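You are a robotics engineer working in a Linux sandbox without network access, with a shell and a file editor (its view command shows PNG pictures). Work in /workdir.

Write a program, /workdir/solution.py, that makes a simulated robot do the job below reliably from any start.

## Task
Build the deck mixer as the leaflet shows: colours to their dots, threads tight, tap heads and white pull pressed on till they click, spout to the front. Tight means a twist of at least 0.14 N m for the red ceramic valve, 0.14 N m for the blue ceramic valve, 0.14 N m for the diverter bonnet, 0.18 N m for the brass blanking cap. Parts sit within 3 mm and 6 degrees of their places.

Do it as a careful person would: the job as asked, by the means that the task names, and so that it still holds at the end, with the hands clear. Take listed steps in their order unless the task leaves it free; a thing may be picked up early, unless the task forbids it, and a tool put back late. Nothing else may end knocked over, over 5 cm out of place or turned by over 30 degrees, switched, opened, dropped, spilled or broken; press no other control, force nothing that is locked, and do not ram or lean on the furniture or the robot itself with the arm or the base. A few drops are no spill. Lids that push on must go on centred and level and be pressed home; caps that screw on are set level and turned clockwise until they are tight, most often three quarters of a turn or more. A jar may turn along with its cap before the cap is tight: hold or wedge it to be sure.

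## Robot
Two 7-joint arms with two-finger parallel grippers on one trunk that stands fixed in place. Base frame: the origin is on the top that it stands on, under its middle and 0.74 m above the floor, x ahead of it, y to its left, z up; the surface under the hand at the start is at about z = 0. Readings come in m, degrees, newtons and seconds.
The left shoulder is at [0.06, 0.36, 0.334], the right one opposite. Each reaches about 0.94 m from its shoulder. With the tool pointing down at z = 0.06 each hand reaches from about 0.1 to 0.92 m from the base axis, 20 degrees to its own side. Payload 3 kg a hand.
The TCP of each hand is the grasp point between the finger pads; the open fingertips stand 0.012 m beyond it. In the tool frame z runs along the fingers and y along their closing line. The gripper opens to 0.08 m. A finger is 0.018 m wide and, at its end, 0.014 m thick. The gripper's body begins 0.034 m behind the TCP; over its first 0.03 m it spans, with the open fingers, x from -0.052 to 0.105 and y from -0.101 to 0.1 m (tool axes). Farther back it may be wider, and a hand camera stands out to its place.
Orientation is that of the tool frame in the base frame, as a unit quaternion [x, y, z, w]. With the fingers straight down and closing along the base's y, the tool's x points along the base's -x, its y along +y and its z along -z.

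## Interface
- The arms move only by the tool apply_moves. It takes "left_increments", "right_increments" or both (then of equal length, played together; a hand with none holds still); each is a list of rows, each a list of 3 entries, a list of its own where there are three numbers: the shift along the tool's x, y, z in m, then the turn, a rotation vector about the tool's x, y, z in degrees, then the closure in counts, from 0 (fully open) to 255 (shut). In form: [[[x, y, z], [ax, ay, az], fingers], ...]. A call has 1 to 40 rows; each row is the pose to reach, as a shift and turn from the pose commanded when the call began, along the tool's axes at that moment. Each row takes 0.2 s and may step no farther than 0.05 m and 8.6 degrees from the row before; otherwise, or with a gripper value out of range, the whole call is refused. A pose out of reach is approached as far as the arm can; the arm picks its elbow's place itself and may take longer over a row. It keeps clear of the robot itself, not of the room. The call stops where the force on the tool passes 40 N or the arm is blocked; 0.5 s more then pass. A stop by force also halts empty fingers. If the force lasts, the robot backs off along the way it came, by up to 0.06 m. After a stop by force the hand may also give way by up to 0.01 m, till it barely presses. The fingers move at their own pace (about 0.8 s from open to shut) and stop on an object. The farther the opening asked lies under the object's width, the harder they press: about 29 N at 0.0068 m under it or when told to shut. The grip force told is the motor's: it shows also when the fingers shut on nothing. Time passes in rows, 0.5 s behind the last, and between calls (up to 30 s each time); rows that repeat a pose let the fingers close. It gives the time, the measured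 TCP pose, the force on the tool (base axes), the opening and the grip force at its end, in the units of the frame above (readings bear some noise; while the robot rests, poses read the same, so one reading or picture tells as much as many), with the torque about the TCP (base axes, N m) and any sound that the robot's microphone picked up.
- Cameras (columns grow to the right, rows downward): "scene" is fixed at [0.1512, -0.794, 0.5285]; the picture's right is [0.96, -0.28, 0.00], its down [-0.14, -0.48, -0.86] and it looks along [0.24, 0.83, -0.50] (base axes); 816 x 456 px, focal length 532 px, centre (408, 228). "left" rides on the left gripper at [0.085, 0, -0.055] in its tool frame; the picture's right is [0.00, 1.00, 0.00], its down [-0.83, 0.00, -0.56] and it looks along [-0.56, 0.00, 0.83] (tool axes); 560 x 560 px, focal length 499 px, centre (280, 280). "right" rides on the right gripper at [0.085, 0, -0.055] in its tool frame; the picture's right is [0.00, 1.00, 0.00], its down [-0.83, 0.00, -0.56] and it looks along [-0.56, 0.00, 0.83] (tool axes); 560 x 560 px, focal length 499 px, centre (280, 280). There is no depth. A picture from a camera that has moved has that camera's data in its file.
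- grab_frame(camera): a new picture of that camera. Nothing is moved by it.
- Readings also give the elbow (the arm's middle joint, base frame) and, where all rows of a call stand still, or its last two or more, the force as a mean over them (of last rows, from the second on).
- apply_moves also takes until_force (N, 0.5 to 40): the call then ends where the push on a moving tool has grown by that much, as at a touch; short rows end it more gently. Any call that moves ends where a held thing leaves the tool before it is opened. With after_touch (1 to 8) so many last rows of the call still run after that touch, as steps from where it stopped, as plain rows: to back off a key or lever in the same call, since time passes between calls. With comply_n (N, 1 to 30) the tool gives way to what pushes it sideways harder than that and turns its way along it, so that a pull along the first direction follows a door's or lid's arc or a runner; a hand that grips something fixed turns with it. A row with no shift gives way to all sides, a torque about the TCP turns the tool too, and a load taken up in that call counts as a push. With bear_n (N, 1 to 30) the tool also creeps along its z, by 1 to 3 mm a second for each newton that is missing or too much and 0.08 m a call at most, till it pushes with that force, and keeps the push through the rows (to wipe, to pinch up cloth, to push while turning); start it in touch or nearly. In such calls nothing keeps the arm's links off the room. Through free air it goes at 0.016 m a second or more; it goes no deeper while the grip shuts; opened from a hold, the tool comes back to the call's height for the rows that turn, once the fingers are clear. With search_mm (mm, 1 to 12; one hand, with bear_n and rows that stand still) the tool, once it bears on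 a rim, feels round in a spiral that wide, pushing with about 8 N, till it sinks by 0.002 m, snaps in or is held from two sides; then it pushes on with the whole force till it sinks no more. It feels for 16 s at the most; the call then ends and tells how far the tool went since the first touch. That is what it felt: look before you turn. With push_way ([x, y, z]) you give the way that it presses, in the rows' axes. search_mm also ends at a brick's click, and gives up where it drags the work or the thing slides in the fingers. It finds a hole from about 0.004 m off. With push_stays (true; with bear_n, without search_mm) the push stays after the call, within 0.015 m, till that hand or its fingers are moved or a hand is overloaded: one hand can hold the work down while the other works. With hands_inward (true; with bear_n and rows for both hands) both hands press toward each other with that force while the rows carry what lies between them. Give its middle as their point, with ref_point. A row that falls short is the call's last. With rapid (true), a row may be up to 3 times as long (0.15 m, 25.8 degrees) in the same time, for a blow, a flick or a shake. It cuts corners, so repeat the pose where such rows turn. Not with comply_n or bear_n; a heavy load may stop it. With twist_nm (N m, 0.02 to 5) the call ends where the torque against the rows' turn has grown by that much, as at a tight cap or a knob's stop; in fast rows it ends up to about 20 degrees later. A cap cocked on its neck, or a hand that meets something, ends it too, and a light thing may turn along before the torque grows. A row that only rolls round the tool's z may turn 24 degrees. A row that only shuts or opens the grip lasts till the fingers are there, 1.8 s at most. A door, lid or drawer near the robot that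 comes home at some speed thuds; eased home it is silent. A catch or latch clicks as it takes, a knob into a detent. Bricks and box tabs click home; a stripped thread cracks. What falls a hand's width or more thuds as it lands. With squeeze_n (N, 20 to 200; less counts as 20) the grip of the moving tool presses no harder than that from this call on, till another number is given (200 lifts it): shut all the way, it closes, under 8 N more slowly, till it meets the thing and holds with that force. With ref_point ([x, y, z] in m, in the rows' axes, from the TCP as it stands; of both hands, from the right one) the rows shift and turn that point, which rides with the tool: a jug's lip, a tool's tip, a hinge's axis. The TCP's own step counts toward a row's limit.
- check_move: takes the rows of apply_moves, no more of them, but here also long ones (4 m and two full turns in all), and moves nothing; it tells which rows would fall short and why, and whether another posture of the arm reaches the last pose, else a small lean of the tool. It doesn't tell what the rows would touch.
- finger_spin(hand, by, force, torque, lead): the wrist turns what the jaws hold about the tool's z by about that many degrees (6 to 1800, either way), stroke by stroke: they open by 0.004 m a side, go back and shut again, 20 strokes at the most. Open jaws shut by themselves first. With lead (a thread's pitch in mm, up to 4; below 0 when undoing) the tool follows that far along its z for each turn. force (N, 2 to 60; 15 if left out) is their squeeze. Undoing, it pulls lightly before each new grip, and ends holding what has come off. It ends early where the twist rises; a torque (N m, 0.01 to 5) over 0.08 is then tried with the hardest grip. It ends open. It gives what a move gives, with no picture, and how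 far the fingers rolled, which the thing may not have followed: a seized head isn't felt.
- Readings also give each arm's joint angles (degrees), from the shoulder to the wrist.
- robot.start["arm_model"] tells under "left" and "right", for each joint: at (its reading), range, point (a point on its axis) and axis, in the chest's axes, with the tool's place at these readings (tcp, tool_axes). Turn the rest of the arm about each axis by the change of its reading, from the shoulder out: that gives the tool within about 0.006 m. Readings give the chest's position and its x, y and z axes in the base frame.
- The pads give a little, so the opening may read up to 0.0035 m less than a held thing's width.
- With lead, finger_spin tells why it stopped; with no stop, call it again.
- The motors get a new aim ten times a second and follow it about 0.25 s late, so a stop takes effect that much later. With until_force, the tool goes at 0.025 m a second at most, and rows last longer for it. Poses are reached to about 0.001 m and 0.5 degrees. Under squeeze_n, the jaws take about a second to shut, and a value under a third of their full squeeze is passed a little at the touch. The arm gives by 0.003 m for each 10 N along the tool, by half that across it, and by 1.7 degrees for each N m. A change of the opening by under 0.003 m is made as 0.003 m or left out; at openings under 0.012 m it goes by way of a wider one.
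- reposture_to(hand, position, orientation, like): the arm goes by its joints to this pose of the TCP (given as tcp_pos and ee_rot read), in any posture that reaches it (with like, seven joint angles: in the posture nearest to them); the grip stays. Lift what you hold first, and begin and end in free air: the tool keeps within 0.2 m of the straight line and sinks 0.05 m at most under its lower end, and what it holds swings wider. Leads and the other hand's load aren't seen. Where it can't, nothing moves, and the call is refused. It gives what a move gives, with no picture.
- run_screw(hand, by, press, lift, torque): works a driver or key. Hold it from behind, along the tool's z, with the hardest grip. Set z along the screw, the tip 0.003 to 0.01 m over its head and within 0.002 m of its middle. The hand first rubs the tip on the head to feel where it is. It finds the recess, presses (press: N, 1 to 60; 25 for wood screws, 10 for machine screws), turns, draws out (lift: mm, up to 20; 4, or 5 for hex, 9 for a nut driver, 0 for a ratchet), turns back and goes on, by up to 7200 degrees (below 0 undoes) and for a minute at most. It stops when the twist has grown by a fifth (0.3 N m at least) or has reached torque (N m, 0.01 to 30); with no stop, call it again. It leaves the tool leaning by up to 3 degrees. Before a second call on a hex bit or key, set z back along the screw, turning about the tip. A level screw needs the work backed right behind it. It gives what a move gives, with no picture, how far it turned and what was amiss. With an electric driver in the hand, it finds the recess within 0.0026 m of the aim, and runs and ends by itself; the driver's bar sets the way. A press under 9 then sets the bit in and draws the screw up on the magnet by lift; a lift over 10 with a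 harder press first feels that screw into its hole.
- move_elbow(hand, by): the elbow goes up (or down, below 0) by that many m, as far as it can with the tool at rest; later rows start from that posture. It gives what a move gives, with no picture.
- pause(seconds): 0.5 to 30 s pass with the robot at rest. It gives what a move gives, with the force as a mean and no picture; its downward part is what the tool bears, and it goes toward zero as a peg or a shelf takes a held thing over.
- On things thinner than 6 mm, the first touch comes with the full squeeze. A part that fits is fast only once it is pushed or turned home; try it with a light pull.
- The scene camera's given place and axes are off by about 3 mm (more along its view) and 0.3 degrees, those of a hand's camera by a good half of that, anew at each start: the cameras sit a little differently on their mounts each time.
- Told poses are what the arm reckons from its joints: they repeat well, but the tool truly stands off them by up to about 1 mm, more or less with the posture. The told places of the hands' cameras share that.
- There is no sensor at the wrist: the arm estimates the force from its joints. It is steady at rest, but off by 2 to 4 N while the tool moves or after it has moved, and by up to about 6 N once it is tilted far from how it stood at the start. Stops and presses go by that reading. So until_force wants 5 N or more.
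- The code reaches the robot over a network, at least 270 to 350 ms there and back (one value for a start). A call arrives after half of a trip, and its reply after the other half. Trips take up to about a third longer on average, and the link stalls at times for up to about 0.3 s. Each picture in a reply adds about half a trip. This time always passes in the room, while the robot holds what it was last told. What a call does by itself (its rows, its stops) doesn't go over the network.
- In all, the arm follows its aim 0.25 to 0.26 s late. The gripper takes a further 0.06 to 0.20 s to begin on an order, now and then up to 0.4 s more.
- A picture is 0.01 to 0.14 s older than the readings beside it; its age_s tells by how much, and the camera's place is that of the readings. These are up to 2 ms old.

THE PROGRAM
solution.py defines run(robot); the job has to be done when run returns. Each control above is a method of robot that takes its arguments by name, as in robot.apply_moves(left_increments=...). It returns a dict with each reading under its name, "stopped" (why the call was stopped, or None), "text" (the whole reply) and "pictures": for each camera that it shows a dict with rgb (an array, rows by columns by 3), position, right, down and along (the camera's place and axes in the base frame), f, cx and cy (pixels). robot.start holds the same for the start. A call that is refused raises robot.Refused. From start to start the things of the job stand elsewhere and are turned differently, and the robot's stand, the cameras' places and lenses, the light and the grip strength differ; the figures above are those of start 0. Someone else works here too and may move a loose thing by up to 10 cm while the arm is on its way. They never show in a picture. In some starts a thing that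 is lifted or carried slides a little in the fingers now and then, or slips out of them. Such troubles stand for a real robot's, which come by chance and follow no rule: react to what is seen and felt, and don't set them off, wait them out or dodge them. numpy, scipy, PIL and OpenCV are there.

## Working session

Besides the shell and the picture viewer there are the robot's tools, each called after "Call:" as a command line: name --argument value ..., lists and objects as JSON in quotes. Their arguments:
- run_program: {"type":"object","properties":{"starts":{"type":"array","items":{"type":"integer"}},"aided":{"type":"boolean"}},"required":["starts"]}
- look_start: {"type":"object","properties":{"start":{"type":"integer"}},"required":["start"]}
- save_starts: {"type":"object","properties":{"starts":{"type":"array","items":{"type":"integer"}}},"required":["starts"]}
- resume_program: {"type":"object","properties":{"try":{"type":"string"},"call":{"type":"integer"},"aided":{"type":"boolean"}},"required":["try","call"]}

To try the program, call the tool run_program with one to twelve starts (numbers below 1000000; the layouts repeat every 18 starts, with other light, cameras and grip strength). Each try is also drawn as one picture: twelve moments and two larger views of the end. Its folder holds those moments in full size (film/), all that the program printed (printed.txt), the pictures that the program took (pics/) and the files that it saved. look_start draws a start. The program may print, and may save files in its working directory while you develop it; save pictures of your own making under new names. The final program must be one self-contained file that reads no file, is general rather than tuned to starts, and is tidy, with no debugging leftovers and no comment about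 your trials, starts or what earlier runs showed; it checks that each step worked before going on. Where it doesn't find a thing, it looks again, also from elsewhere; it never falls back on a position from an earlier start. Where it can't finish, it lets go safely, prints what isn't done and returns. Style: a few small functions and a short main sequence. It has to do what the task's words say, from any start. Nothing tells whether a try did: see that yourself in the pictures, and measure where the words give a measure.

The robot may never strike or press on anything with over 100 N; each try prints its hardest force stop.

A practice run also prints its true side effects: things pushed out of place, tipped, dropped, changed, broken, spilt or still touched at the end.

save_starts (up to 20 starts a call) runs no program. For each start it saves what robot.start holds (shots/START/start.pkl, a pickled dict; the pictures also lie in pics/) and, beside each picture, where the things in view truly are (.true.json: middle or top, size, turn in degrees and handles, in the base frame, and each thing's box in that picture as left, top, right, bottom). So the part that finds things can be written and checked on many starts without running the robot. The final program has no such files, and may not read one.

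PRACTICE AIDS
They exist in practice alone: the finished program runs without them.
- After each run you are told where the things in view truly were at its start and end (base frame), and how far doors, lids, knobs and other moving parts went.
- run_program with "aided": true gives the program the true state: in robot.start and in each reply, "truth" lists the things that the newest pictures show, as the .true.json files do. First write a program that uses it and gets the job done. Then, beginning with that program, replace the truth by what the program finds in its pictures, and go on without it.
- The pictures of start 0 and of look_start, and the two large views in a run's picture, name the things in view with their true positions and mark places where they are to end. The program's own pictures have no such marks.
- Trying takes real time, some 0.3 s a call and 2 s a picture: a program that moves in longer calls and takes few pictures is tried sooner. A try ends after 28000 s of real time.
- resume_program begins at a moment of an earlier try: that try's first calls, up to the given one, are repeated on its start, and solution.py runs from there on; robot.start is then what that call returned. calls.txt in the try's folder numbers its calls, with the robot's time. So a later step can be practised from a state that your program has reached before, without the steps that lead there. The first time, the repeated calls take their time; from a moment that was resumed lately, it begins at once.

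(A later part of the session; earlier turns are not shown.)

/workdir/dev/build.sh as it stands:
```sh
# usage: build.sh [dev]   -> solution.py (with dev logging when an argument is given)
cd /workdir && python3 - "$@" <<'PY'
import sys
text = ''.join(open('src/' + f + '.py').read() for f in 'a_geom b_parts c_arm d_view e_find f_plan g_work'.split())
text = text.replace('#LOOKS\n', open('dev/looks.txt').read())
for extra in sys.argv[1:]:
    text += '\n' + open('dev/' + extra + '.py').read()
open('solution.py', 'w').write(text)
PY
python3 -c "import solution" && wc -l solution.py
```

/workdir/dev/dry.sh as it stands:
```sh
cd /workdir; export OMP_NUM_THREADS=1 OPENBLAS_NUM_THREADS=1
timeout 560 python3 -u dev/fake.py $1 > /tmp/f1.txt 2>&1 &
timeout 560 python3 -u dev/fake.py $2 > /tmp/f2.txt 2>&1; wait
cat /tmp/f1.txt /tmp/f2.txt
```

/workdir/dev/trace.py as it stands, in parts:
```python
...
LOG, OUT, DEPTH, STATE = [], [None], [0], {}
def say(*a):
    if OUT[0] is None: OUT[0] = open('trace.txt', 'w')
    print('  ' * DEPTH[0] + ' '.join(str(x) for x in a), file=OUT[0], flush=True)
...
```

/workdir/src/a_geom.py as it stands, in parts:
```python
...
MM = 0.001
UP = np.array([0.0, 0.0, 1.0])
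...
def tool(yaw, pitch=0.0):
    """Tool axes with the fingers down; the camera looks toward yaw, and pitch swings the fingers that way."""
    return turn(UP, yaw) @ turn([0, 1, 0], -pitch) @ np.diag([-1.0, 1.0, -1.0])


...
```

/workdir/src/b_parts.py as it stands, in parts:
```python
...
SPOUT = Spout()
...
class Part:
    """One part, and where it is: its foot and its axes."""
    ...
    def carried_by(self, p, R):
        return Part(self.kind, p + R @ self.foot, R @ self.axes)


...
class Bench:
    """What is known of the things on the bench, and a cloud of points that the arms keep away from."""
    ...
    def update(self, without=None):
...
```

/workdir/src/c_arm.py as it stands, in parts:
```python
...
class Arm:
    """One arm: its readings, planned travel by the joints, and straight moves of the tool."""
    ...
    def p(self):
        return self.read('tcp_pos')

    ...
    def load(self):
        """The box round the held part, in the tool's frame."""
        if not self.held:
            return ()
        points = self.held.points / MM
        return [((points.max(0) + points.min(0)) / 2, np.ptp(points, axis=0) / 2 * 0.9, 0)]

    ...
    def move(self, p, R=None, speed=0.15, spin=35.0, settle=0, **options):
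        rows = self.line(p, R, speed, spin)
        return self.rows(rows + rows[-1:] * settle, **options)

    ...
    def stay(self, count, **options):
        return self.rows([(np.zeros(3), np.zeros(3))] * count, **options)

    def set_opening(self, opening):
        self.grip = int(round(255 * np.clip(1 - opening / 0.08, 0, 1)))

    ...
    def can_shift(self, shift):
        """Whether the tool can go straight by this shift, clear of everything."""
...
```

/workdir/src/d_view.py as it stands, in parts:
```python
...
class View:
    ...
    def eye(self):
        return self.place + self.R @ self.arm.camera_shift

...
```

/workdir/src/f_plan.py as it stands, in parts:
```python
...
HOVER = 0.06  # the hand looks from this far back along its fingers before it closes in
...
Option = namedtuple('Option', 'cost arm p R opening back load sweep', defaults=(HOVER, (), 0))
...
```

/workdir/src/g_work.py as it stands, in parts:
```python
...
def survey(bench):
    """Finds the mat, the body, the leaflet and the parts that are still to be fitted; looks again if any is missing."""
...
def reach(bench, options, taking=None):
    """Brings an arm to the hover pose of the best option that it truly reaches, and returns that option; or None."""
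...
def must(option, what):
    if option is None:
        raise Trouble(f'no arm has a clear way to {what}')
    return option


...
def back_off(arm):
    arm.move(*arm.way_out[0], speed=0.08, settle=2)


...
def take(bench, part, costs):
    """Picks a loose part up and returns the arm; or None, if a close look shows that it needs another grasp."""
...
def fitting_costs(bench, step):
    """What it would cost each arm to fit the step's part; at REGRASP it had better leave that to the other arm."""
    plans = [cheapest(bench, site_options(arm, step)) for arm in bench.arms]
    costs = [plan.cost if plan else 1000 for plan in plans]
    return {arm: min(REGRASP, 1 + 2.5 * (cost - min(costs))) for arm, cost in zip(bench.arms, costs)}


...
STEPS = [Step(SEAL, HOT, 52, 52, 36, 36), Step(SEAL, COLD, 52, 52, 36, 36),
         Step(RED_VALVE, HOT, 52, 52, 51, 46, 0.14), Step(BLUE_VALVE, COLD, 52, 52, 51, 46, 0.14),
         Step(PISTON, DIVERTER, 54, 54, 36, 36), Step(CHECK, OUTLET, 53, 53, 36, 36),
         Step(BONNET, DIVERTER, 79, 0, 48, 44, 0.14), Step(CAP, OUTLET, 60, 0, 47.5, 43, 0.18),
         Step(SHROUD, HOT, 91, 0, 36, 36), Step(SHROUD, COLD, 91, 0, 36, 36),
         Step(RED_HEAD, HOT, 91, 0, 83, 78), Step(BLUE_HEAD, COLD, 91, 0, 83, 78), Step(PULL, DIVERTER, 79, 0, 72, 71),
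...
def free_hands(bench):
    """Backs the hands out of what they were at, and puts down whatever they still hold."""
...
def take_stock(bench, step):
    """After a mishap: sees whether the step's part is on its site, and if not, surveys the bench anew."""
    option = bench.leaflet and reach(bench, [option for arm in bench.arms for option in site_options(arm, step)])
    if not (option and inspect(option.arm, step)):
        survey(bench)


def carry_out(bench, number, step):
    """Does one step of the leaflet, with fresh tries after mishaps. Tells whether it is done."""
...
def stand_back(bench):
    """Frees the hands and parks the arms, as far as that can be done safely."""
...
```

```bash
cd /workdir; cat > dev/lastonly.py <<'E'
# practice only: from a resumed moment just before the last step, let the spout fall near its holder and recover it, several times
MODEL = pickle.load(open('/workdir/runs/036_start181/log.pkl', 'rb'))['model']
RND = np.random.default_rng(int(time.time() * 1000) % 100000)
def _run(robot):
    bench, readings = Bench(), dict(robot.start)
    import glob
    for f in sorted(glob.glob('/workdir/runs/036_*/log.pkl')):
        D = pickle.load(open(f, 'rb'))
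        if f.split('/')[-2][4:] in __import__('os').getcwd(): readings['arm_model'] = D['model']; say('model from', f)
    readings.setdefault('arm_model', MODEL)
    bench.arms = [Arm(robot, hand, readings, bench) for hand in ('left', 'right')]
    bench.fitted = [Part(s.kind, np.r_[s.site, s.seat] * MM, np.eye(3)) for s in STEPS[:13]]
    for arm in bench.arms:
        if arm.p[2] < 0.25: arm.way_out = [(arm.p * [1, 1, 0] + UP * 0.25, arm.R)]
    STATE['step'] = STEPS[13]
    survey(bench)
    for cycle in range(3):
        costs = fitting_costs(bench, STEPS[13])
        arm = None
        while not arm: arm = take(bench, bench.loose[0], costs)
        shift = np.r_[RND.uniform(-0.06, 0.02), RND.uniform(-0.02, 0.1), RND.uniform(0, 0.03)]
        if cycle:
            back_off(arm)
            must(reach(bench, [Option(RND.uniform(0, 30), arm, bench.holder + UP * 0.096 + shift, tool(y), 0.03, HOVER) for y in range(-180, 180, 30)]), 'drop')
        elif arm.can_shift(shift): arm.move(arm.p + shift, arm.R)
        say('STRESS drop', cycle, arm.p)
        arm.held = None; arm.set_opening(arm.opening + 0.02); arm.stay(5)
        del bench.fitted[13:]
        try:
            free_hands(bench); take_stock(bench, STEPS[13])
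        except Trouble as t: print('stock', t)
        ok = carry_out(bench, 13, STEPS[13]); print('cycle', cycle, 'recovered' if ok else 'FAILED', STATE['clock'])
        if not ok: break
        last = bench.fitted.pop(); bench.loose = [Part(SPOUT, last.foot, SPOUT.LEAN).carried_by(*bench.body)]; bench.update()
    else: bench.loose = []; bench.fitted.append(last); bench.update()
    stand_back(bench)
E
for s in 180 181 183 184 186 196; do t=$(grep "^carry_out 13" runs/036_start$s/trace.txt | sed 's/.* t//'); echo $s $t $(awk -v t=$t '$2>t-2.5 && $2<t+2' runs/036_start$s/calls.txt | tr '\n' ';'); done; sh dev/build.sh trace lastonly; sh dev/dry.sh "10" "16" | tail -20
```

```text
180 1763 975 1761.1 s apply_moves;976 1763.3 s apply_moves;977 1763.7 s grab_frame;
181 1736 930 1734.3 s apply_moves;931 1736.5 s apply_moves;932 1736.9 s grab_frame;
183 2264 1212 2262.0 s apply_moves;1213 2264.4 s apply_moves;1214 2264.8 s grab_frame;
184 2245 1133 2243.2 s apply_moves;1134 2245.4 s apply_moves;1135 2245.8 s grab_frame;
186 2170 1177 2169.5 s apply_moves;1178 2169.9 s grab_frame;
196 1866 1002 1865.5 s apply_moves;1003 1865.8 s grab_frame;
1927 solution.py
=== layout 10
The mixer is built.
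=== done 10 clock 1162 cpu 84
=== layout 16
The mixer is built.
=== done 16 clock 1344 cpu 125
```

Call:
resume_program --try "036_start181" --call 932

```text
start 181: the program crashed; ended at 3026 s after 681 calls; force stops 1, the hardest at 57 N; side effects: mixer spout is still touched; picture: runs/037_start181/film.png
truly, at the start (base frame, m): chrome mixer body middle [0.323, -0.082, 0.034], turned -90.0 degrees; black seat seal middle [0.347, 0.147, 0.011], turned 179.0 degrees; chrome shroud middle [0.082, 0.092, 0.019], turned 80.0 degrees; black seat seal middle [0.263, -0.267, 0.011], turned -90.0 degrees; chrome shroud middle [0.429, -0.483, 0.019], turned -18.0 degrees; diverter piston middle [0.454, 0.098, 0.028], turned 134.0 degrees; green check valve middle [0.472, -0.028, 0.018], turned 95.0 degrees; swivel spout middle [0.4, -0.386, 0.068], turned -90.0 degrees; red ceramic valve middle [0.264, -0.332, 0.029], turned -90.0 degrees; blue ceramic valve middle [0.104, 0.183, 0.013], turned -152.0 degrees; blue tap head middle [0.264, -0.402, 0.019], turned -90.0 degrees; diverter bonnet middle [0.467, 0.216, 0.014], turned -88.0 degrees; white diverter pull middle [0.417, 0.176, 0.015], turned 40.0 degrees; brass blanking cap middle [0.458, -0.122, 0.017], turned -154.0 degrees; mixer leaflet middle [0.61, -0.095, 0.133], turned -90.0 degrees; green parts board middle [0.352, -0.081, 0.015], turned -90.0 degrees
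truly, at the end (base frame, m): chrome mixer body middle [0.324, -0.082, 0.034], turned -90.0 degrees; chrome shroud middle [0.308, 0.018, 0.055], turned -130.0 degrees; chrome shroud middle [0.307, -0.182, 0.055], turned -105.0 degrees; diverter piston middle [0.35, -0.046, 0.057], turned 174.0 degrees; swivel spout middle [0.255, -0.083, 0.158], turned -89.0 degrees; red tap head middle [0.308, 0.018, 0.091], turned -147.0 degrees; blue tap head middle [0.308, -0.182, 0.091], turned 91.0 degrees; diverter bonnet middle [0.35, -0.046, 0.052], turned -75.0 degrees; white diverter pull middle [0.35, -0.046, 0.08], turned 70.0 degrees; brass blanking cap middle [0.35, -0.118, 0.053], turned -149.0 degrees; green parts board middle [0.352, -0.082, 0.015], turned -90.0 degrees; mixer leaflet middle [0.621, -0.092, 0.133], turned -88.0 degrees
swivel spout: no arm has a clear way to the mixer body
swivel spout: it slipped out of the fingers
cycle 0 recovered 2357.2
swivel spout: the swivel spout is not where it was
swivel spout: the fingers do not get to their place
cycle 1 recovered 2990.2
most recent call last):
  File "solution.py", line 1887, in run
    try: _run(robot)
         ~~~~^^^^^^^
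  File "solution.py", line 1915, in _run
    must(reach(bench, [Option(RND.uniform(0, 30), arm, bench.holder + UP * 0.096 + shift, tool(y), 0.03, HOVER) for y in range(-180, 180, 30)]), 'drop')
    ~~~~^^^^^^^^^^^^^^^^^^^^^^^^^^^^^^^^^^^^^^^^^^^^^^^^^^^^^^^^^^^^^^^^^^^^^^^^^^^^^^^^^^^^^^^^^^^^^^^^^^^^^^^^^^^^^^^^^^^^^^^^^^^^^^^^^^^^^^^^^^^^^^^^
  File "solution.py", line 1424, in must
    raise Trouble(f'no arm has a clear way to {what}')
<run_path>.Trouble: no arm has a clear way to drop

Traceback (most recent call last):
  File "solution.py", line 1890, in run
    pickle.dump(dict(model=robot.start.get('arm_model'), chest=robot.start['chest position'], log=LOG), open('log.pkl', 'wb'))
    ~~~~~~~~~~~^^^^^^^^^^^^^^^^^^^^^^^^^^^^^^^^^^^^^^^^^^^^^^^^^^^^^^^^^^^^^^^^^^^^^^^^^^^^^^^^^^^^^^^^^^^^^^^^^^^^^^^^^^^^^^^
_pickle.PicklingError: Can't pickle <class '<run_path>.Step'>: import of module '<run_path>' failed
```

```bash
cd /workdir; grep -vE '^\s+(met|colour_share|pic )' runs/037_start181/trace.txt | cut -c1-290 | sed -n 12,150p
```

```text
        t1840 r apply {'until_force': 10} [ 440.  -386.3  100.9] yaw 1.3 F [0.5 0.2 1.3] Tz 0.28 w 0.0399 g 0.0  
        t1842 r apply {'until_force': 10} [ 441.5 -386.    98.2] yaw 1.3 F [0.3 0.4 0.1] Tz 0.14 w 0.0399 g 0.0  
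  close_in -> None cpu 0.0
      t1844 r apply {'squeeze_n': 30} [ 441.4 -386.2   98.2] yaw 1.1 F [0.2 0.4 0.3] Tz 0.1 w 0.0209 g 24.2  
  check_grip right <swivel spout foot [-4.  0. 92.] mid [-4.1 -0.  56. ] tilt 179.9 hd -180> t1846
take -> right cpu 0.6
STRESS drop 0 [ 0.3915 -0.3077  0.1633]
free_hands t1850
take_stock swivel spout@(0, 0) t1856
  reach -> <c18 left p [308.  -81.8 132. ] yaw 180 lean 0> [  34.    6.   27.  135.   -4.   40. -117.] cpu 0.2
  inspect left swivel spout@(0, 0) t1872
    on_site 3 views swivel spout@(0, 0) t1882
      relocate_body -> True body [308.801  -82.6812   0.02  ] yaw -0.34 met 0.66 cpu 3.2
  survey t1882
     mat [352.2994 -82.256    0.    ] yaw 0.11
     body [308.0024 -82.0178   0.    ] yaw -0.36
     leaflet [512.5744 -94.6787   0.    ] yaw -0.35
     <swivel spout foot [ 397.6 -324.8   23.5] mid [ 374.2 -352.1   21.7] tilt 92.8 hd -41>
     cameras [array([-0.1735,  1.7473,  2.71  ]), array([ 3.0996, -1.2877, -1.7236])]
carry_out 13 swivel spout@(0, 0) t1946
  place swivel spout@(0, 0) t1946
    fetch swivel spout@(0, 0) t1946
      fitting_costs -> {'left': 1.0, 'right': 31.1989} cpu 0.1
      take <swivel spout foot [ 397.6 -324.8   23.5] mid [ 374.2 -352.1   21.7] tilt 92.8 hd -41> {'left': 1.0, 'right': 31.1989} t1946
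        reach -> <c340 right p [ 354.7 -374.9   22. ] yaw 49 lean 30> [  -4.    5.   -5.  167.  107.   27. -163.] cpu 0.8
        seen_closely -> <swivel spout foot [ 398.8 -323.8   23.5] mid [ 377.2 -352.5   21.7] tilt 92.8 hd -37> cpu 0.2
              t1981 r apply {'until_force': 10} [ 358.  -378.1   24.6] yaw 52.8 F [ 0.2 -0.7  0.3] Tz 0.17 w 0.035 g 0.1  
              t1983 r apply {'until_force': 10} [ 359.2 -376.2   22.5] yaw 52.8 F [ 0.7 -1.   0.4] Tz 0.22 w 0.035 g 0.1  
        close_in -> None cpu 0.0
            t1986 r apply {'squeeze_n': 30} [ 359.6 -376.4   22.5] yaw 53.3 F [ 1.2 -0.9 -0.1] Tz 0.24 w 0.0205 g 24.5  
        check_grip right <swivel spout foot [-57.4   0.   31.7] mid [-25.3   0.2  15.4] tilt 116.9 hd -90> t1988
      take -> right cpu 1.1
    fetch -> right cpu 1.2
    insert right swivel spout@(0, 0) t1988
      reach -> None cpu 0.0
    !! insert TROUBLE no arm has a clear way to the mixer body
  !! place TROUBLE no arm has a clear way to the mixer body
  free_hands t1988
    put_down right {'left': 1, 'right': 1} t1991
        REFUSED it slipped out of the fingers [   3.4   -6.8    2.   158.    64.1   35.2 -155.6] [   9.  -10.   -2.  153.   54.   46. -164.] [ 0.4439 -0.2819  0.1577] [0.4522256532788512, -0.24142456463793174, 0.20452270483114243]
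      !! reach TROUBLE it slipped out of the fingers
    !! put_down TROUBLE it slipped out of the fingers
  !! free_hands TROUBLE it slipped out of the fingers
  free_hands t1998
  take_stock swivel spout@(0, 0) t2004
    reach -> <c18 left p [308. -82. 132.] yaw 180 lean 0> [  39.    6.   21.  135.   -4.   40. -117.] cpu 0.2
    inspect left swivel spout@(0, 0) t2018
      on_site 3 views swivel spout@(0, 0) t2026
        relocate_body -> True body [308.9455 -82.564   -0.1163] yaw -0.29 met 0.64 cpu 2.7
    survey t2026
       mat [352.146  -81.6896   0.    ] yaw 0.15
       body [307.5809 -81.8294   0.    ] yaw -0.30
       leaflet [512.1956 -94.8603   0.    ] yaw -0.03
       <swivel spout foot [ 480.4 -207.3   23.9] mid [ 475.3 -242.9   21.5] tilt 93.7 hd -8>
       cameras [array([-0.1833,  1.8695,  2.8192]), array([ 2.9543, -1.1517, -1.5608])]
  place swivel spout@(0, 0) t2091
    fetch swivel spout@(0, 0) t2091
      fitting_costs -> {'left': 1.0, 'right': 30.6798} cpu 0.1
      take <swivel spout foot [ 480.4 -207.3   23.9] mid [ 475.3 -242.9   21.5] tilt 93.7 hd -8> {'left': 1.0, 'right': 30.6798} t2091
        reach -> <c935 left p [ 419.9 -314.9   20.1] yaw -8 lean 0> [62. 58. -1. 66.  1. 56. 54.] cpu 0.6
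        seen_closely -> <swivel spout foot [ 480.5 -208.    23.9] mid [ 475.2 -243.6   21.5] tilt 93.7 hd -8> cpu 0.3
              t2137 l apply {'until_force': 10} [ 419.3 -315.2   25.2] yaw -8.5 F [-1.3  1.   0.1] Tz -0.18 w 0.035 g 0.0  
              t2139 l apply {'until_force': 10} [ 419.3 -314.9   19.9] yaw -8.5 F [-1.8  0.4  0.2] Tz -0.11 w 0.035 g 0.1  
        close_in -> None cpu 0.0
            t2142 l apply {'squeeze_n': 30} [ 419.8 -314.8   19.8] yaw -8.4 F [-2.5  1.   0.2] Tz -0.14 w 0.0205 g 24.8  
        check_grip left <swivel spout foot [-44.4 114.5  -4. ] mid [-44.4  78.5  -1.8] tilt 86.4 hd 180> t2144
      take -> left cpu 1.0
      put_down left {'left': 1.0, 'right': 30.6798} t2144
        reach -> None cpu 0.0
        reach -> <c325 left p [396.6 146.4  25.1] yaw 60 lean 0> [ 40.   7.  -6. 156.   3.  17.  90.] cpu 38.5
            t2189 l apply {'until_force': 6} [397.  146.5  20.2] yaw 59.9 F [-1.  -0.1 -2.8] Tz -0.06 w 0.0205 g 24.7 stopped in row 11 (left hand): the force on the tool changed by as much as was asked; the commanded pose now l 
      take <swivel spout foot [320.2 242.4  21.9] mid [351.3 224.3  21.9] tilt 90.0 hd 60> {'left': 1.0, 'right': 30.6798} t2193
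        reach -> <c300 left p [377.3 209.3  22. ] yaw 150 lean 30> [  27.   17.   -1.  138.   -2.   55. -182.] cpu 0.3
        seen_closely -> <swivel spout foot [321.2 243.9  21.9] mid [353.8 228.6  21.9] tilt 90.0 hd 65> cpu 0.3
              t2220 l apply {'until_force': 10} [382.2 214.7  25.5] yaw 155.2 F [-2.7  1.1 -1.2] Tz -0.11 w 0.0365 g 0.1  
              t2222 l apply {'until_force': 10} [380.9 216.1  22.8] yaw 155.2 F [-3.7  1.2 -1.6] Tz -0.24 w 0.0365 g 0.0  
        close_in -> None cpu 0.0
            t2225 l apply {'squeeze_n': 30} [380.8 216.4  22.1] yaw 155.2 F [-3.6  1.3 -0.9] Tz -0.11 w 0.0205 g 24.2  
        check_grip left <swivel spout foot [-56.8   0.3  33. ] mid [-25.6   0.3  15. ] tilt 120.0 hd -88> t2227
      take -> left cpu 0.7
    fetch -> left cpu 40.3
    insert left swivel spout@(0, 0) t2227
      reach -> <c6 left p [307.7 -82.  166.7] yaw -60 lean 60> [ 60.  56.   1.  56.  -0. 129.   1.] cpu 0.7
      check_grip left t2240
      check_body left t2240
        relocate_body -> True body [308.9499 -81.4526  -0.119 ] yaw -0.22 met 0.61 cpu 2.5
          t2256 l apply {'until_force': 12} [309.3 -82.3 131.9] yaw -59.7 F [-4.4  2.1 -3.1] Tz -0.24 w 0.0205 g 24.7  
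          t2259 l apply {'until_force': 8} [308.4 -81.9 122.2] yaw -59.9 F [-3.9  2.7 -2.1] Tz -0.24 w 0.0205 g 24.3 stopped in row 9 (left hand): the force on the tool changed by as much as was asked; the commanded pose now li 
          t2278 l apply {'bear_n': 8, 'search_mm': np.int64(6)} [309.2 -83.   99.3] yaw -59.1 F [-2.5  1.   5.8] Tz -0.27 w 0.0205 g 24.5  the left tool went since the first touch: [0.0004, -0.0009, -0.0016]
    fetch swivel spout@(0, 0) t2283
      fitting_costs -> {'left': 1.0, 'right': 1.0} cpu 0.0
      take <swivel spout foot [308.4 -82.7  33.7] mid [308.8 -82.8  69.7] tilt 0.6 hd -153> {'left': 1.0, 'right': 1.0} t2283
        reach -> <c1 left p [313.8 -80.5 124.6] yaw -153 lean 1> [ 53.   6.   7. 135.  -0.  39. -93.] cpu 0.2
        seen_closely -> None cpu 0.1
        seen_closely -> <swivel spout foot [308.4 -82.5  33.7] mid [308.8 -82.5  69.7] tilt 0.6 hd -140> cpu 0.3
              t2307 l apply {'until_force': 10} [313.3 -79.2 128.7] yaw -140.7 F [-1.3 -0.3  0. ] Tz -0.2 w 0.0395 g 0.0  
              t2308 l apply {'until_force': 10} [313.4 -79.5 125.1] yaw -140.2 F [-1.3  0.  -0.5] Tz -0.04 w 0.0395 g 0.2  
        close_in -> None cpu 0.0
            t2311 l apply {'squeeze_n': 30} [313.2 -79.2 125. ] yaw -140.2 F [-1.1  0.3 -0.3] Tz -0.11 w 0.0209 g 24.3  
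        check_grip left <swivel spout foot [-5.  -0.1 91.4] mid [-5.  -0.  55.4] tilt 180.0 hd -180> t2313
      take -> left cpu 0.7
    fetch -> left cpu 0.7
    insert left swivel spout@(0, 0) t2313
      reach -> <c0 left p [303.9 -81.5 132.3] yaw 0 lean 0> [ 54.   5.   7. 136.  -1.  40.  62.] cpu 0.3
      check_grip left t2324
      check_body left t2324
        relocate_body -> True body [307.7605 -81.8697  -0.2145] yaw -0.33 met 0.60 cpu 2.5
          t2339 l apply {'until_force': 12} [302.9 -81.4 157.4] yaw 0.0 F [-2.1  0.5 -1.7] Tz -0.05 w 0.0209 g 24.6  
          t2344 l apply {'until_force': 8} [302.2 -82.1 126.6] yaw -0.1 F [-2.2  1.6 -2.2] Tz -0.11 w 0.0209 g 24.4  
    inspect left swivel spout@(0, 0) t2348
      on_site 3 views swivel spout@(0, 0) t2357
        relocate_body -> True body [307.6847 -81.8695  -0.2507] yaw -0.30 met 0.71 cpu 2.8
      on_site -> <swivel spout foot [ 0.2 -0.1 38.1] mid [-1.7 -0.4 74. ] tilt 3.1 hd 3> cpu 3.4
    inspect -> <swivel spout foot [ 0.2 -0.1 38.1] mid [-1.7 -0.4 74. ] tilt 3.1 hd 3> cpu 3.5
  drive_home swivel spout@(0, 0) t2357
carry_out -> True cpu 79.3
fitting_costs -> {'left': 1.0, 'right': 52.9681} cpu 0.1
take <swivel spout foot [307.7 -81.9  37.8] mid [305.6 -81.9  73.8] tilt 3.3 hd -0> {'left': 1.0, 'right': 52.9681} t2357
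  reach -> <c1 left p [297.5 -81.8 128.4] yaw -0 lean 3> [ 64.   4.  -2. 138.  -5.  37.  66.] cpu 0.1
  seen_closely -> <swivel spout foot [307.6 -82.1  37.8] mid [305.6 -82.2  73.8] tilt 3.3 hd 4> cpu 0.4
        t2380 l apply {'until_force': 10} [297.2 -82.4 132. ] yaw 3.4 F [-1.5  1.3  0.5] Tz -0.07 w 0.0399 g 0.1  
        t2381 l apply {'until_force': 10} [297.3 -83.6 128.8] yaw 4.0 F [-1.1  0.5  0.7] Tz -0.2 w 0.0399 g 0.1  
  close_in -> None cpu 0.0
      t2384 l apply {'squeeze_n': 30} [297.4 -82.9 128.8] yaw 4.0 F [-2.1 -0.9  0.4] Tz -0.22 w 0.0209 g 24.7  
  check_grip left <swivel spout foot [-4.6  0.4 91.4] mid [-4.8  0.3 55.4] tilt 179.7 hd -180> t2386
take -> left cpu 0.6
reach -> <c11 left p [ 425.6 -293.2  114.8] yaw -90 lean 0> [ 60.  46.   1.  73.  -0.  61. -29.] cpu 0.3
STRESS drop 1 [ 0.4259 -0.2925  0.1749]
free_hands t2399
take_stock swivel spout@(0, 0) t2404
  reach -> <c18 left p [307.7 -81.9 131.7] yaw 180 lean 0> [  59.    5.    2.  135.   -0.   40. -120.] cpu 0.1
  inspect left swivel spout@(0, 0) t2412
    on_site 3 views swivel spout@(0, 0) t2421
      relocate_body -> True body [309.2519 -82.6824  -0.1325] yaw -0.31 met 0.66 cpu 2.8
  survey t2421
     mat [352.2205 -81.885    0.    ] yaw 0.20
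     body [307.8899 -81.7763   0.    ] yaw -0.31
     leaflet [523.5378 -95.9737   0.    ] yaw 2.41
     <swivel spout foot [ 441.6 -295.1   29.9] mid [ 469.  -272.9   23. ] tilt 101.1 hd -53>
```

View /workdir/runs/037_start181/film.png

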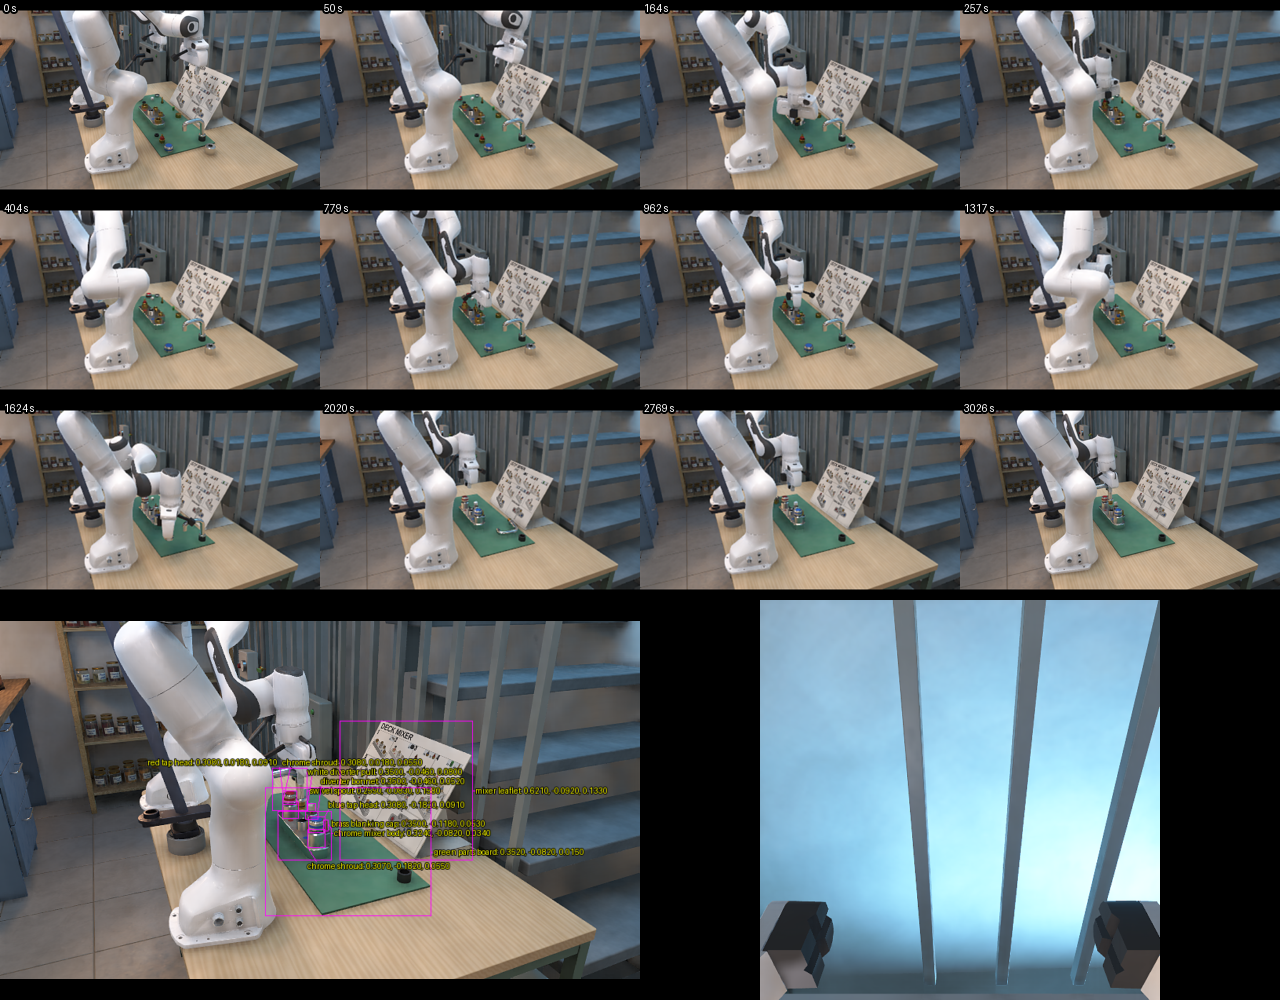

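```bash
cd /workdir; grep -vE '^\s+(met|colour_share|pic )' runs/037_start181/trace.txt | cut -c1-290 | sed -n 151,260p | grep -vE "relocate|check_|close_in ->|cameras|fitting_costs| mat | body "; ls runs/037_start181/pics/*.png | tail -130 | wc -l; grep "pic " runs/037_start181/trace.txt | awk '{printf "%s:%s ", $2, $3}'; ls runs/037_start181/pics/*.png | head -3
```

```text
carry_out 13 swivel spout@(0, 0) t2486
  place swivel spout@(0, 0) t2486
    fetch swivel spout@(0, 0) t2486
      take <swivel spout foot [ 441.6 -295.1   29.9] mid [ 469.  -272.9   23. ] tilt 101.1 hd -53> {'left': 1.0, 'right': 25.2976} t2486
        reach -> <c920 right p [ 487.3 -258.1   19. ] yaw 39 lean 0> [ 14.  13.  -0. 148.  -1.  19. -24.] cpu 0.2
        seen_closely -> None cpu 0.3
      !! take TROUBLE the swivel spout is not where it was
    !! fetch TROUBLE the swivel spout is not where it was
  !! place TROUBLE the swivel spout is not where it was
  free_hands t2518
  take_stock swivel spout@(0, 0) t2523
    reach -> <c18 left p [307.9 -81.8 132. ] yaw 180 lean 0> [  53.    5.    8.  135.   -1.   40. -119.] cpu 0.2
    inspect left swivel spout@(0, 0) t2538
      on_site 3 views swivel spout@(0, 0) t2548
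    survey t2548
       leaflet [523.7652 -95.6778   0.    ] yaw 2.36
       <swivel spout foot [ 442.3 -294.6   26.6] mid [ 470.4 -272.9   20.6] tilt 99.5 hd -54>
  place swivel spout@(0, 0) t2612
    fetch swivel spout@(0, 0) t2612
      take <swivel spout foot [ 442.3 -294.6   26.6] mid [ 470.4 -272.9   20.6] tilt 99.5 hd -54> {'left': 1.0, 'right': 21.6296} t2612
        reach -> <c920 right p [ 489.1 -258.5   19. ] yaw 38 lean 0> [ 14.  13.  -1. 148.   0.  19. -24.] cpu 0.2
        seen_closely -> <swivel spout foot [ 442.2 -294.8   26.6] mid [ 469.  -271.5   20.6] tilt 99.5 hd -51> cpu 0.3
              t2648 r apply {'until_force': 10} [ 487.5 -256.3   22.7] yaw 40.9 F [0.6 2.  0.9] Tz -0.01 w 0.035 g 0.1  
              t2649 r apply {'until_force': 10} [ 486.1 -255.8   19.2] yaw 41.0 F [0.7 2.7 0.5] Tz 0.09 w 0.035 g 0.1  
            t2652 r apply {'squeeze_n': 30} [ 486.6 -256.1   19.4] yaw 41.3 F [1.5 2.9 0.3] Tz 0.03 w 0.0205 g 26.7  
      take -> right cpu 0.6
      put_down right {'left': 1.0, 'right': 21.6296} t2654
        reach -> None cpu 0.0
        reach -> <c336 right p [318.7 183.   29.3] yaw 60 lean 9> [ 62.  27.   3. 125.  -5.  20.   8.] cpu 26.0
            t2694 r apply {'until_force': 6} [319.3 183.5  22.3] yaw 60.3 F [0.2 4.1 1.7] Tz -0.19 w 0.0205 g 28.0  
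      take <swivel spout foot [289.9 132.   22. ] mid [307.8 163.2  22. ] tilt 90.0 hd -30> {'left': 1.0, 'right': 21.6296} t2698
        reach -> <c300 right p [327.6 198.   22. ] yaw -120 lean 30> [  58.   57.    9.   67.   -5.   86. -174.] cpu 0.3
        seen_closely -> <swivel spout foot [287.1 129.2  22. ] mid [313.3 153.8  22. ] tilt 90.0 hd -47> cpu 0.4
      take <swivel spout foot [287.1 129.2  22. ] mid [313.3 153.8  22. ] tilt 90.0 hd -47> {'left': 1.0, 'right': 21.6296} t2719
        reach -> <c300 right p [342.5 181.2  22. ] yaw -137 lean 30> [  52.   54.   10.   74.    0.   82. -163.] cpu 0.2
        seen_closely -> <swivel spout foot [279.8 135.   22. ] mid [309.3 155.6  22. ] tilt 90.0 hd -55> cpu 0.4
              t2738 r apply {'until_force': 10} [353.6 185.4  42.5] yaw -145.0 F [2.  2.7 1.8] Tz 0.08 w 0.0357 g 0.0 stopped in row 5 (right hand): the force on the tool changed by as much as was asked; the commanded pose now l 
        !! close_in TROUBLE the fingers do not get to their place
      !! take TROUBLE the fingers do not get to their place
    !! fetch TROUBLE the fingers do not get to their place
  !! place TROUBLE the fingers do not get to their place
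  free_hands t2738
  take_stock swivel spout@(0, 0) t2744
    reach -> <c18 left p [308.  -81.8 132. ] yaw 180 lean 0> [  67.    5.   -6.  135.    1.   40. -120.] cpu 0.7
    inspect left swivel spout@(0, 0) t2765
      on_site 3 views swivel spout@(0, 0) t2774
    survey t2774
       leaflet [523.3541 -95.6154   0.    ] yaw 2.18
       <swivel spout foot [288.2 133.3  23.6] mid [305.3 164.9  21.6] tilt 93.1 hd -28>
  place swivel spout@(0, 0) t2841
    fetch swivel spout@(0, 0) t2841
      take <swivel spout foot [288.2 133.3  23.6] mid [305.3 164.9  21.6] tilt 93.1 hd -28> {'left': 1.0, 'right': 26.5183} t2841
        reach -> <c300 left p [324.2 200.   22. ] yaw -118 lean 30> [  25.    3.   -6.  162.   59.   35. -155.] cpu 0.4
        seen_closely -> <swivel spout foot [289.1 134.2  23.6] mid [305.2 166.4  21.6] tilt 93.1 hd -27> cpu 0.2
              t2883 l apply {'until_force': 10} [323.6 204.7  25.5] yaw -116.6 F [-2.2 -0.4 -0.2] Tz -0.09 w 0.0376 g 0.1  
              t2885 l apply {'until_force': 10} [323.5 202.   21.9] yaw -116.6 F [-2.4 -0.6 -0.5] Tz -0.04 w 0.0376 g 0.0  
            t2887 l apply {'squeeze_n': 30} [323.7 202.   22. ] yaw -116.6 F [-2.8 -1.  -0.3] Tz -0.18 w 0.0205 g 24.4  
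      take -> left cpu 0.7
    fetch -> left cpu 0.8
    insert left swivel spout@(0, 0) t2889
      reach -> <c4 left p [309.5 -83.7 177. ] yaw -45 lean 64> [ 55.  58.  -1.  53.  12. 132.  12.] cpu 0.7
          t2919 l apply {'until_force': 12} [310.7 -83.3 142.1] yaw -44.7 F [-5.7  1.8 -3.6] Tz -0.29 w 0.0205 g 24.9  
          t2924 l apply {'until_force': 8} [310.9 -83.8 113.4] yaw -45.3 F [-4.5  2.  -1. ] Tz -0.16 w 0.0205 g 24.4 stopped in row 20 (left hand): the force on the tool changed by as much as was asked; the commanded pose now l 
    fetch swivel spout@(0, 0) t2928
      take <swivel spout foot [308.9 -82.   37.4] mid [309.  -82.   73.4] tilt 0.1 hd 44> {'left': 1.0, 'right': 1.0} t2928
        reach -> <c1 left p [305.5 -85.5 128.4] yaw -136 lean 0> [ 48.   6.  13. 135.  -2.  40. -73.] cpu 0.2
        seen_closely -> <swivel spout foot [309.1 -82.2  37.4] mid [309.2 -82.2  73.4] tilt 0.1 hd 50> cpu 0.1
              t2944 l apply {'until_force': 10} [305.7 -85.9 132.8] yaw -129.8 F [-2.  -0.4 -0.8] Tz -0.12 w 0.0395 g 0.0  
              t2945 l apply {'until_force': 10} [305.6 -86.1 128.8] yaw -129.8 F [-1.6 -0.3 -1.3] Tz -0.12 w 0.0395 g 0.0  
            t2948 l apply {'squeeze_n': 30} [306.  -86.1 128.8] yaw -129.8 F [-3.7  1.1 -1. ] Tz -0.17 w 0.0209 g 24.4  
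      take -> left cpu 0.4
    fetch -> left cpu 0.4
    insert left swivel spout@(0, 0) t2950
      reach -> <c18 left p [303.7 -81.7 132.6] yaw 180 lean 0> [  48.    5.   13.  136.   -1.   40. -118.] cpu 0.1
          t2972 l apply {'until_force': 12} [303.5 -82.8 157.6] yaw 179.9 F [-2.4  1.8 -3.9] Tz -0.13 w 0.0209 g 24.5  
          t2977 l apply {'until_force': 8} [303.6 -83.  128.8] yaw 179.9 F [-3.9  0.3 -2.6] Tz -0.05 w 0.0209 g 24.9 stopped in row 20 (left hand): the force on the tool changed by as much as was asked; the commanded pose now l 
    inspect left swivel spout@(0, 0) t2981
      on_site 3 views swivel spout@(0, 0) t2990
      on_site -> <swivel spout foot [ 0.7  0.5 37.5] mid [-1.7 -0.3 73.4] tilt 3.9 hd -4> cpu 3.7
    inspect -> <swivel spout foot [ 0.7  0.5 37.5] mid [-1.7 -0.3 73.4] tilt 3.9 hd -4> cpu 3.7
  drive_home swivel spout@(0, 0) t2990
carry_out -> True cpu 83.7
take <swivel spout foot [308.8 -82.8  37.5] mid [306.8 -82.8  73.4] tilt 3.3 hd -0> {'left': 1.0, 'right': 65.9486} t2990
130
16:t1827 17:t1829 18:t1834 19:t1872 20:t1875 21:t1879 38:t1973 39:t1975 40:t2018 41:t2020 42:t2024 59:t2124 60:t2126 61:t2131 62:t2206 63:t2209 64:t2213 65:t2240 66:t2243 67:t2247 68:t2293 69:t2296 70:t2300 71:t2324 72:t2326 73:t2330 74:t2348 75:t2351 76:t2355 77:t2366 78:t2368 79:t2373 80:t2412 81:t2415 82:t2419 99:t2509 100:t2511 101:t2516 102:t2538 103:t2541 104:t2545 121:t2634 122:t2637 123:t2641 124:t2710 125:t2712 126:t2717 127:t2725 128:t2728 129:t2732 130:t2765 131:t2767 132:t2771 149:t2874 150:t2877 151:t2903 152:t2906 153:t2910 154:t2939 155:t2956 156:t2958 157:t2963 158:t2981 159:t2983 160:t2988 161:t3005 162:t3007 163:t3012 runs/037_start181/pics/1002_left.png
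runs/037_start181/pics/1004_left.png
runs/037_start181/pics/1006_left.png
```

```bash
cd /workdir && wc -l src/*.py && cat src/f_plan.py
```

```text
   64 src/a_geom.py
  268 src/b_parts.py
  344 src/c_arm.py
  233 src/d_view.py
  275 src/e_find.py
  127 src/f_plan.py
  485 src/g_work.py
 1796 total


# ------------------------------------------------------------------ choosing grasps

HOVER = 0.06  # the hand looks from this far back along its fingers before it closes in
REGRASP = 300  # what it costs to have to put a part down and take it anew
# A pose for an arm to work in: it closes in from `back` with this opening and load, and then may roll by `sweep`.
Option = namedtuple('Option', 'cost arm p R opening back load sweep', defaults=(HOVER, (), 0))
# The arm travels to `posture`; from there it goes straight through the poses of `way`, the last being the hover.
Plan = namedtuple('Plan', 'cost option posture way')


def near(bench, p):
    return bench.points[np.linalg.norm(bench.points - p, axis=1) < 0.35]


def way_in(bench, option, posture):
    """A roomy posture from which a straight line leads to the hover pose, and that line; or None."""
    arm, R = option.arm, option.R
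    hover = option.p - R[:, 2] * option.back
    shoulder = min((a.chain.point[0] for a in (arm, arm.other)), key=lambda s: np.linalg.norm(s - hover))
    away, boxes = heading(hover - shoulder), hand_boxes(option.opening, option.load)
    for swerve, rise in ((0, 0.6), (-40, 0.6), (40, 0.6), (0, 1.5), (-75, 0.6), (75, 0.6)):
        q, direction = posture[None], turn(UP, away + swerve) @ unit(np.array([1, 0, rise]))
        for p in hover + np.arange(0, 0.25, 0.015)[:, None] * direction:
            q, good = arm.chain.solve(p, R, q)
            gap = arm.link_clearance(q, PARKED)[0]
            if not good[0] or gap < 0 or hand_clearance(p, R, boxes, near(bench, p))[0] < 0.004:
                break
            if gap >= ROOMY:
                return q[0], [(p, R), (hover, R)]


def wary(option):
    """The option, made dearer for each time that its arm has failed there; the more so, the more alike the hand was turned."""
    unlike = [3 - np.trace(R.T @ option.R) for p, R in option.arm.failures if np.linalg.norm(p - option.p) < 0.03]
    return option._replace(cost=option.cost + sum(60 + 400 / (1 + 15 * k) for k in unlike))


def cheapest(bench, options):
    """A plan for the best option that keeps clear of everything, or None."""
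    best, gaps = Plan(np.inf, None, None, None), {}
    for option in sorted(map(wary, options), key=first):
        cost, arm, p, R, opening, back, load, sweep = option
        if cost + 10 > best.cost:
            break
        poses = [(p, R @ turn(UP, roll)) for roll in np.arange(sweep, 0, -10)]
        poses += [(p - R[:, 2] * back * k, R) for k in (0, 0.1, 0.25, 0.5, 1)]
        key = (p.tobytes(), R.tobytes(), back, sweep)
        if key not in gaps:
            gaps[key] = hand_clearance(*zip(*poses), hand_boxes(opening, load), near(bench, p)).min()
        cost += np.interp(gaps[key], [0.002, 0.006, 0.012], [150, 30, 0])
        if gaps[key] > 0.002 and cost + 10 < best.cost:
            for strain, posture in arm.postures(poses[:-4:5] + poses[-1:])[:2]:
                entry = way_in(bench, option, posture) if cost + strain < best.cost else None
                if entry:
                    best = Plan(cost + strain, option, *entry)
    return best if best.option else None


def headroom(bench, p, R, opening):
    """How far the fingers, and the rest of the hand, are above the ground."""
    corners = hand_floor(p, R, hand_boxes(opening))[0]
    height = corners[:, 2] - MAT_TOP * (bench.mat_depth(corners) > -0.012)
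    return np.array([height[len(HAND_BOXES):].min(), height[:len(HAND_BOXES)].min()])


def stands_flat(bench, part):
    return part.tilt < 5 and abs(bench.mat_depth(part.foot)) > part.kind.base + 0.001


def standing_grasps(bench, part, fine):
    """Grasps as (cost, p, R, opening); those without cost hold the part ready to be fitted."""
    kind, opening, inverted = part.kind, 2 * part.kind.radius + (0.012 if fine else 0.014), part.tilt > 90
    foot, axis = (part.foot + part.axis * kind.height, -part.axis) if inverted else (part.foot, part.axis)
    pitches = range(-45, 40, 5) if fine else (0, -12, 12, -22, 22, -32, 32, -42)
    for yaw, pitch in lattice(range(-180, 180, 5 if fine else 15), pitches):
        R, p = tool(yaw, pitch), foot + axis * (kind.grip - FINGERTIP) + UP * FINGERTIP
        tipping = 1000 * abs(R[:, 1] @ axis)  # jaws that close across a lean can flip the part
        if pitch == 0 and stands_flat(bench, part):
            yield 0, p, R, opening
        elif not inverted:
            yield REGRASP + angle(R[:, 2], -axis) + tipping, p, R, opening
        elif abs(pitch) > 20:  # so that it can be laid on its side
            yield 3 * REGRASP - 3 * abs(pitch) + tipping, p, R, opening


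def lying_grasps(part, fine):
    """Grasps across a lying part, leaning so far toward its top that it can be stood up; or others, just to move it."""
    kind, skews = part.kind, range(-36, 37, 6) if fine else range(-24, 25, 12)
    for quarter, skew, pitch in lattice((0, 90, 180, 270), skews, range(-48, 37, 6)):
        R = tool(heading(part.axis) + quarter + skew, pitch)
        slack, moving = 0.014 + 0.02 * np.sin(np.radians(abs(skew))), 2 * REGRASP + 3 * abs(skew) + abs(pitch)
        askew = angle(R[:, 2], -part.axis) - (40 if quarter == 0 else 48)  # what no lean of the hand makes up for
        if quarter % 180 == 0 and askew < 16 and skew == 0:
            yield REGRASP + 6 * max(askew, 0), part.foot + part.axis * kind.side_grip, R, 2 * kind.radius + slack
        elif pitch % 12 == 0 and quarter % 180 == 0:
            for share, extra in ((1, 0), (0.35, 80), (0, 160))[:1 + 2 * fine]:
                yield moving + extra, part.foot + part.axis * kind.side_grip * share, R, 2 * kind.radius + slack
        elif pitch % 12 == 0:
            yield moving + 60, part.middle, R, kind.height + slack + 0.004


def spout_grasps(spout):
    """Grasps of the spout's riser from above; if it has fallen, leaning toward its foot, or others just to move it."""
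    if not spout.lies:
        return [(0, spout.foot + spout.axes @ [-0.005, 0, SPOUT.grip], spout.axes @ tool(yaw), 0.04) for yaw in (180, 0)]
    grasps = [(REGRASP + 8 * (30 - pitch), 0, z, 0, pitch) for z in (76, 66) for pitch in (30, 27, 24)]
    grasps += [(3 * REGRASP + abs(z - 80), x, z, yaw + 90 * (x < 0), 0)
               for x, z in ((0, 76), (0, 60), (0, 45), (0, 14), (-45, 115), (-62, 115)) for yaw in (0, 180)]
    return [(cost, spout.foot + spout.axes @ [x, 0, z] * MM, tool(heading(-spout.axis) + yaw, pitch), 0.036)
            for cost, x, z, yaw, pitch in grasps]


def grasp_options(bench, part, fitting_costs, fine=False, limit=np.inf):
    """The arms' options for taking the part; an arm that cannot fit it will have to put it down for the other."""
    if part.kind is SPOUT:
        grasps = spout_grasps(part)
    else:
        grasps = lying_grasps(part, fine) if part.lies else standing_grasps(bench, part, fine)
    for cost, p, R, opening in (grasp for grasp in grasps if grasp[0] < limit):
        fingers, rest = headroom(bench, p, R, opening)
        rise = max(0, 0.0015 - fingers)
        if rest + rise > 0.004:
            for arm, fitting in fitting_costs.items():
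                for back, extra in ((HOVER, 0), (0.036, 40)) if fitting < limit else ():
                    yield Option((cost or fitting) + extra + 3000 * rise * (not part.lies), arm, p + UP * rise, R, opening, back)
```

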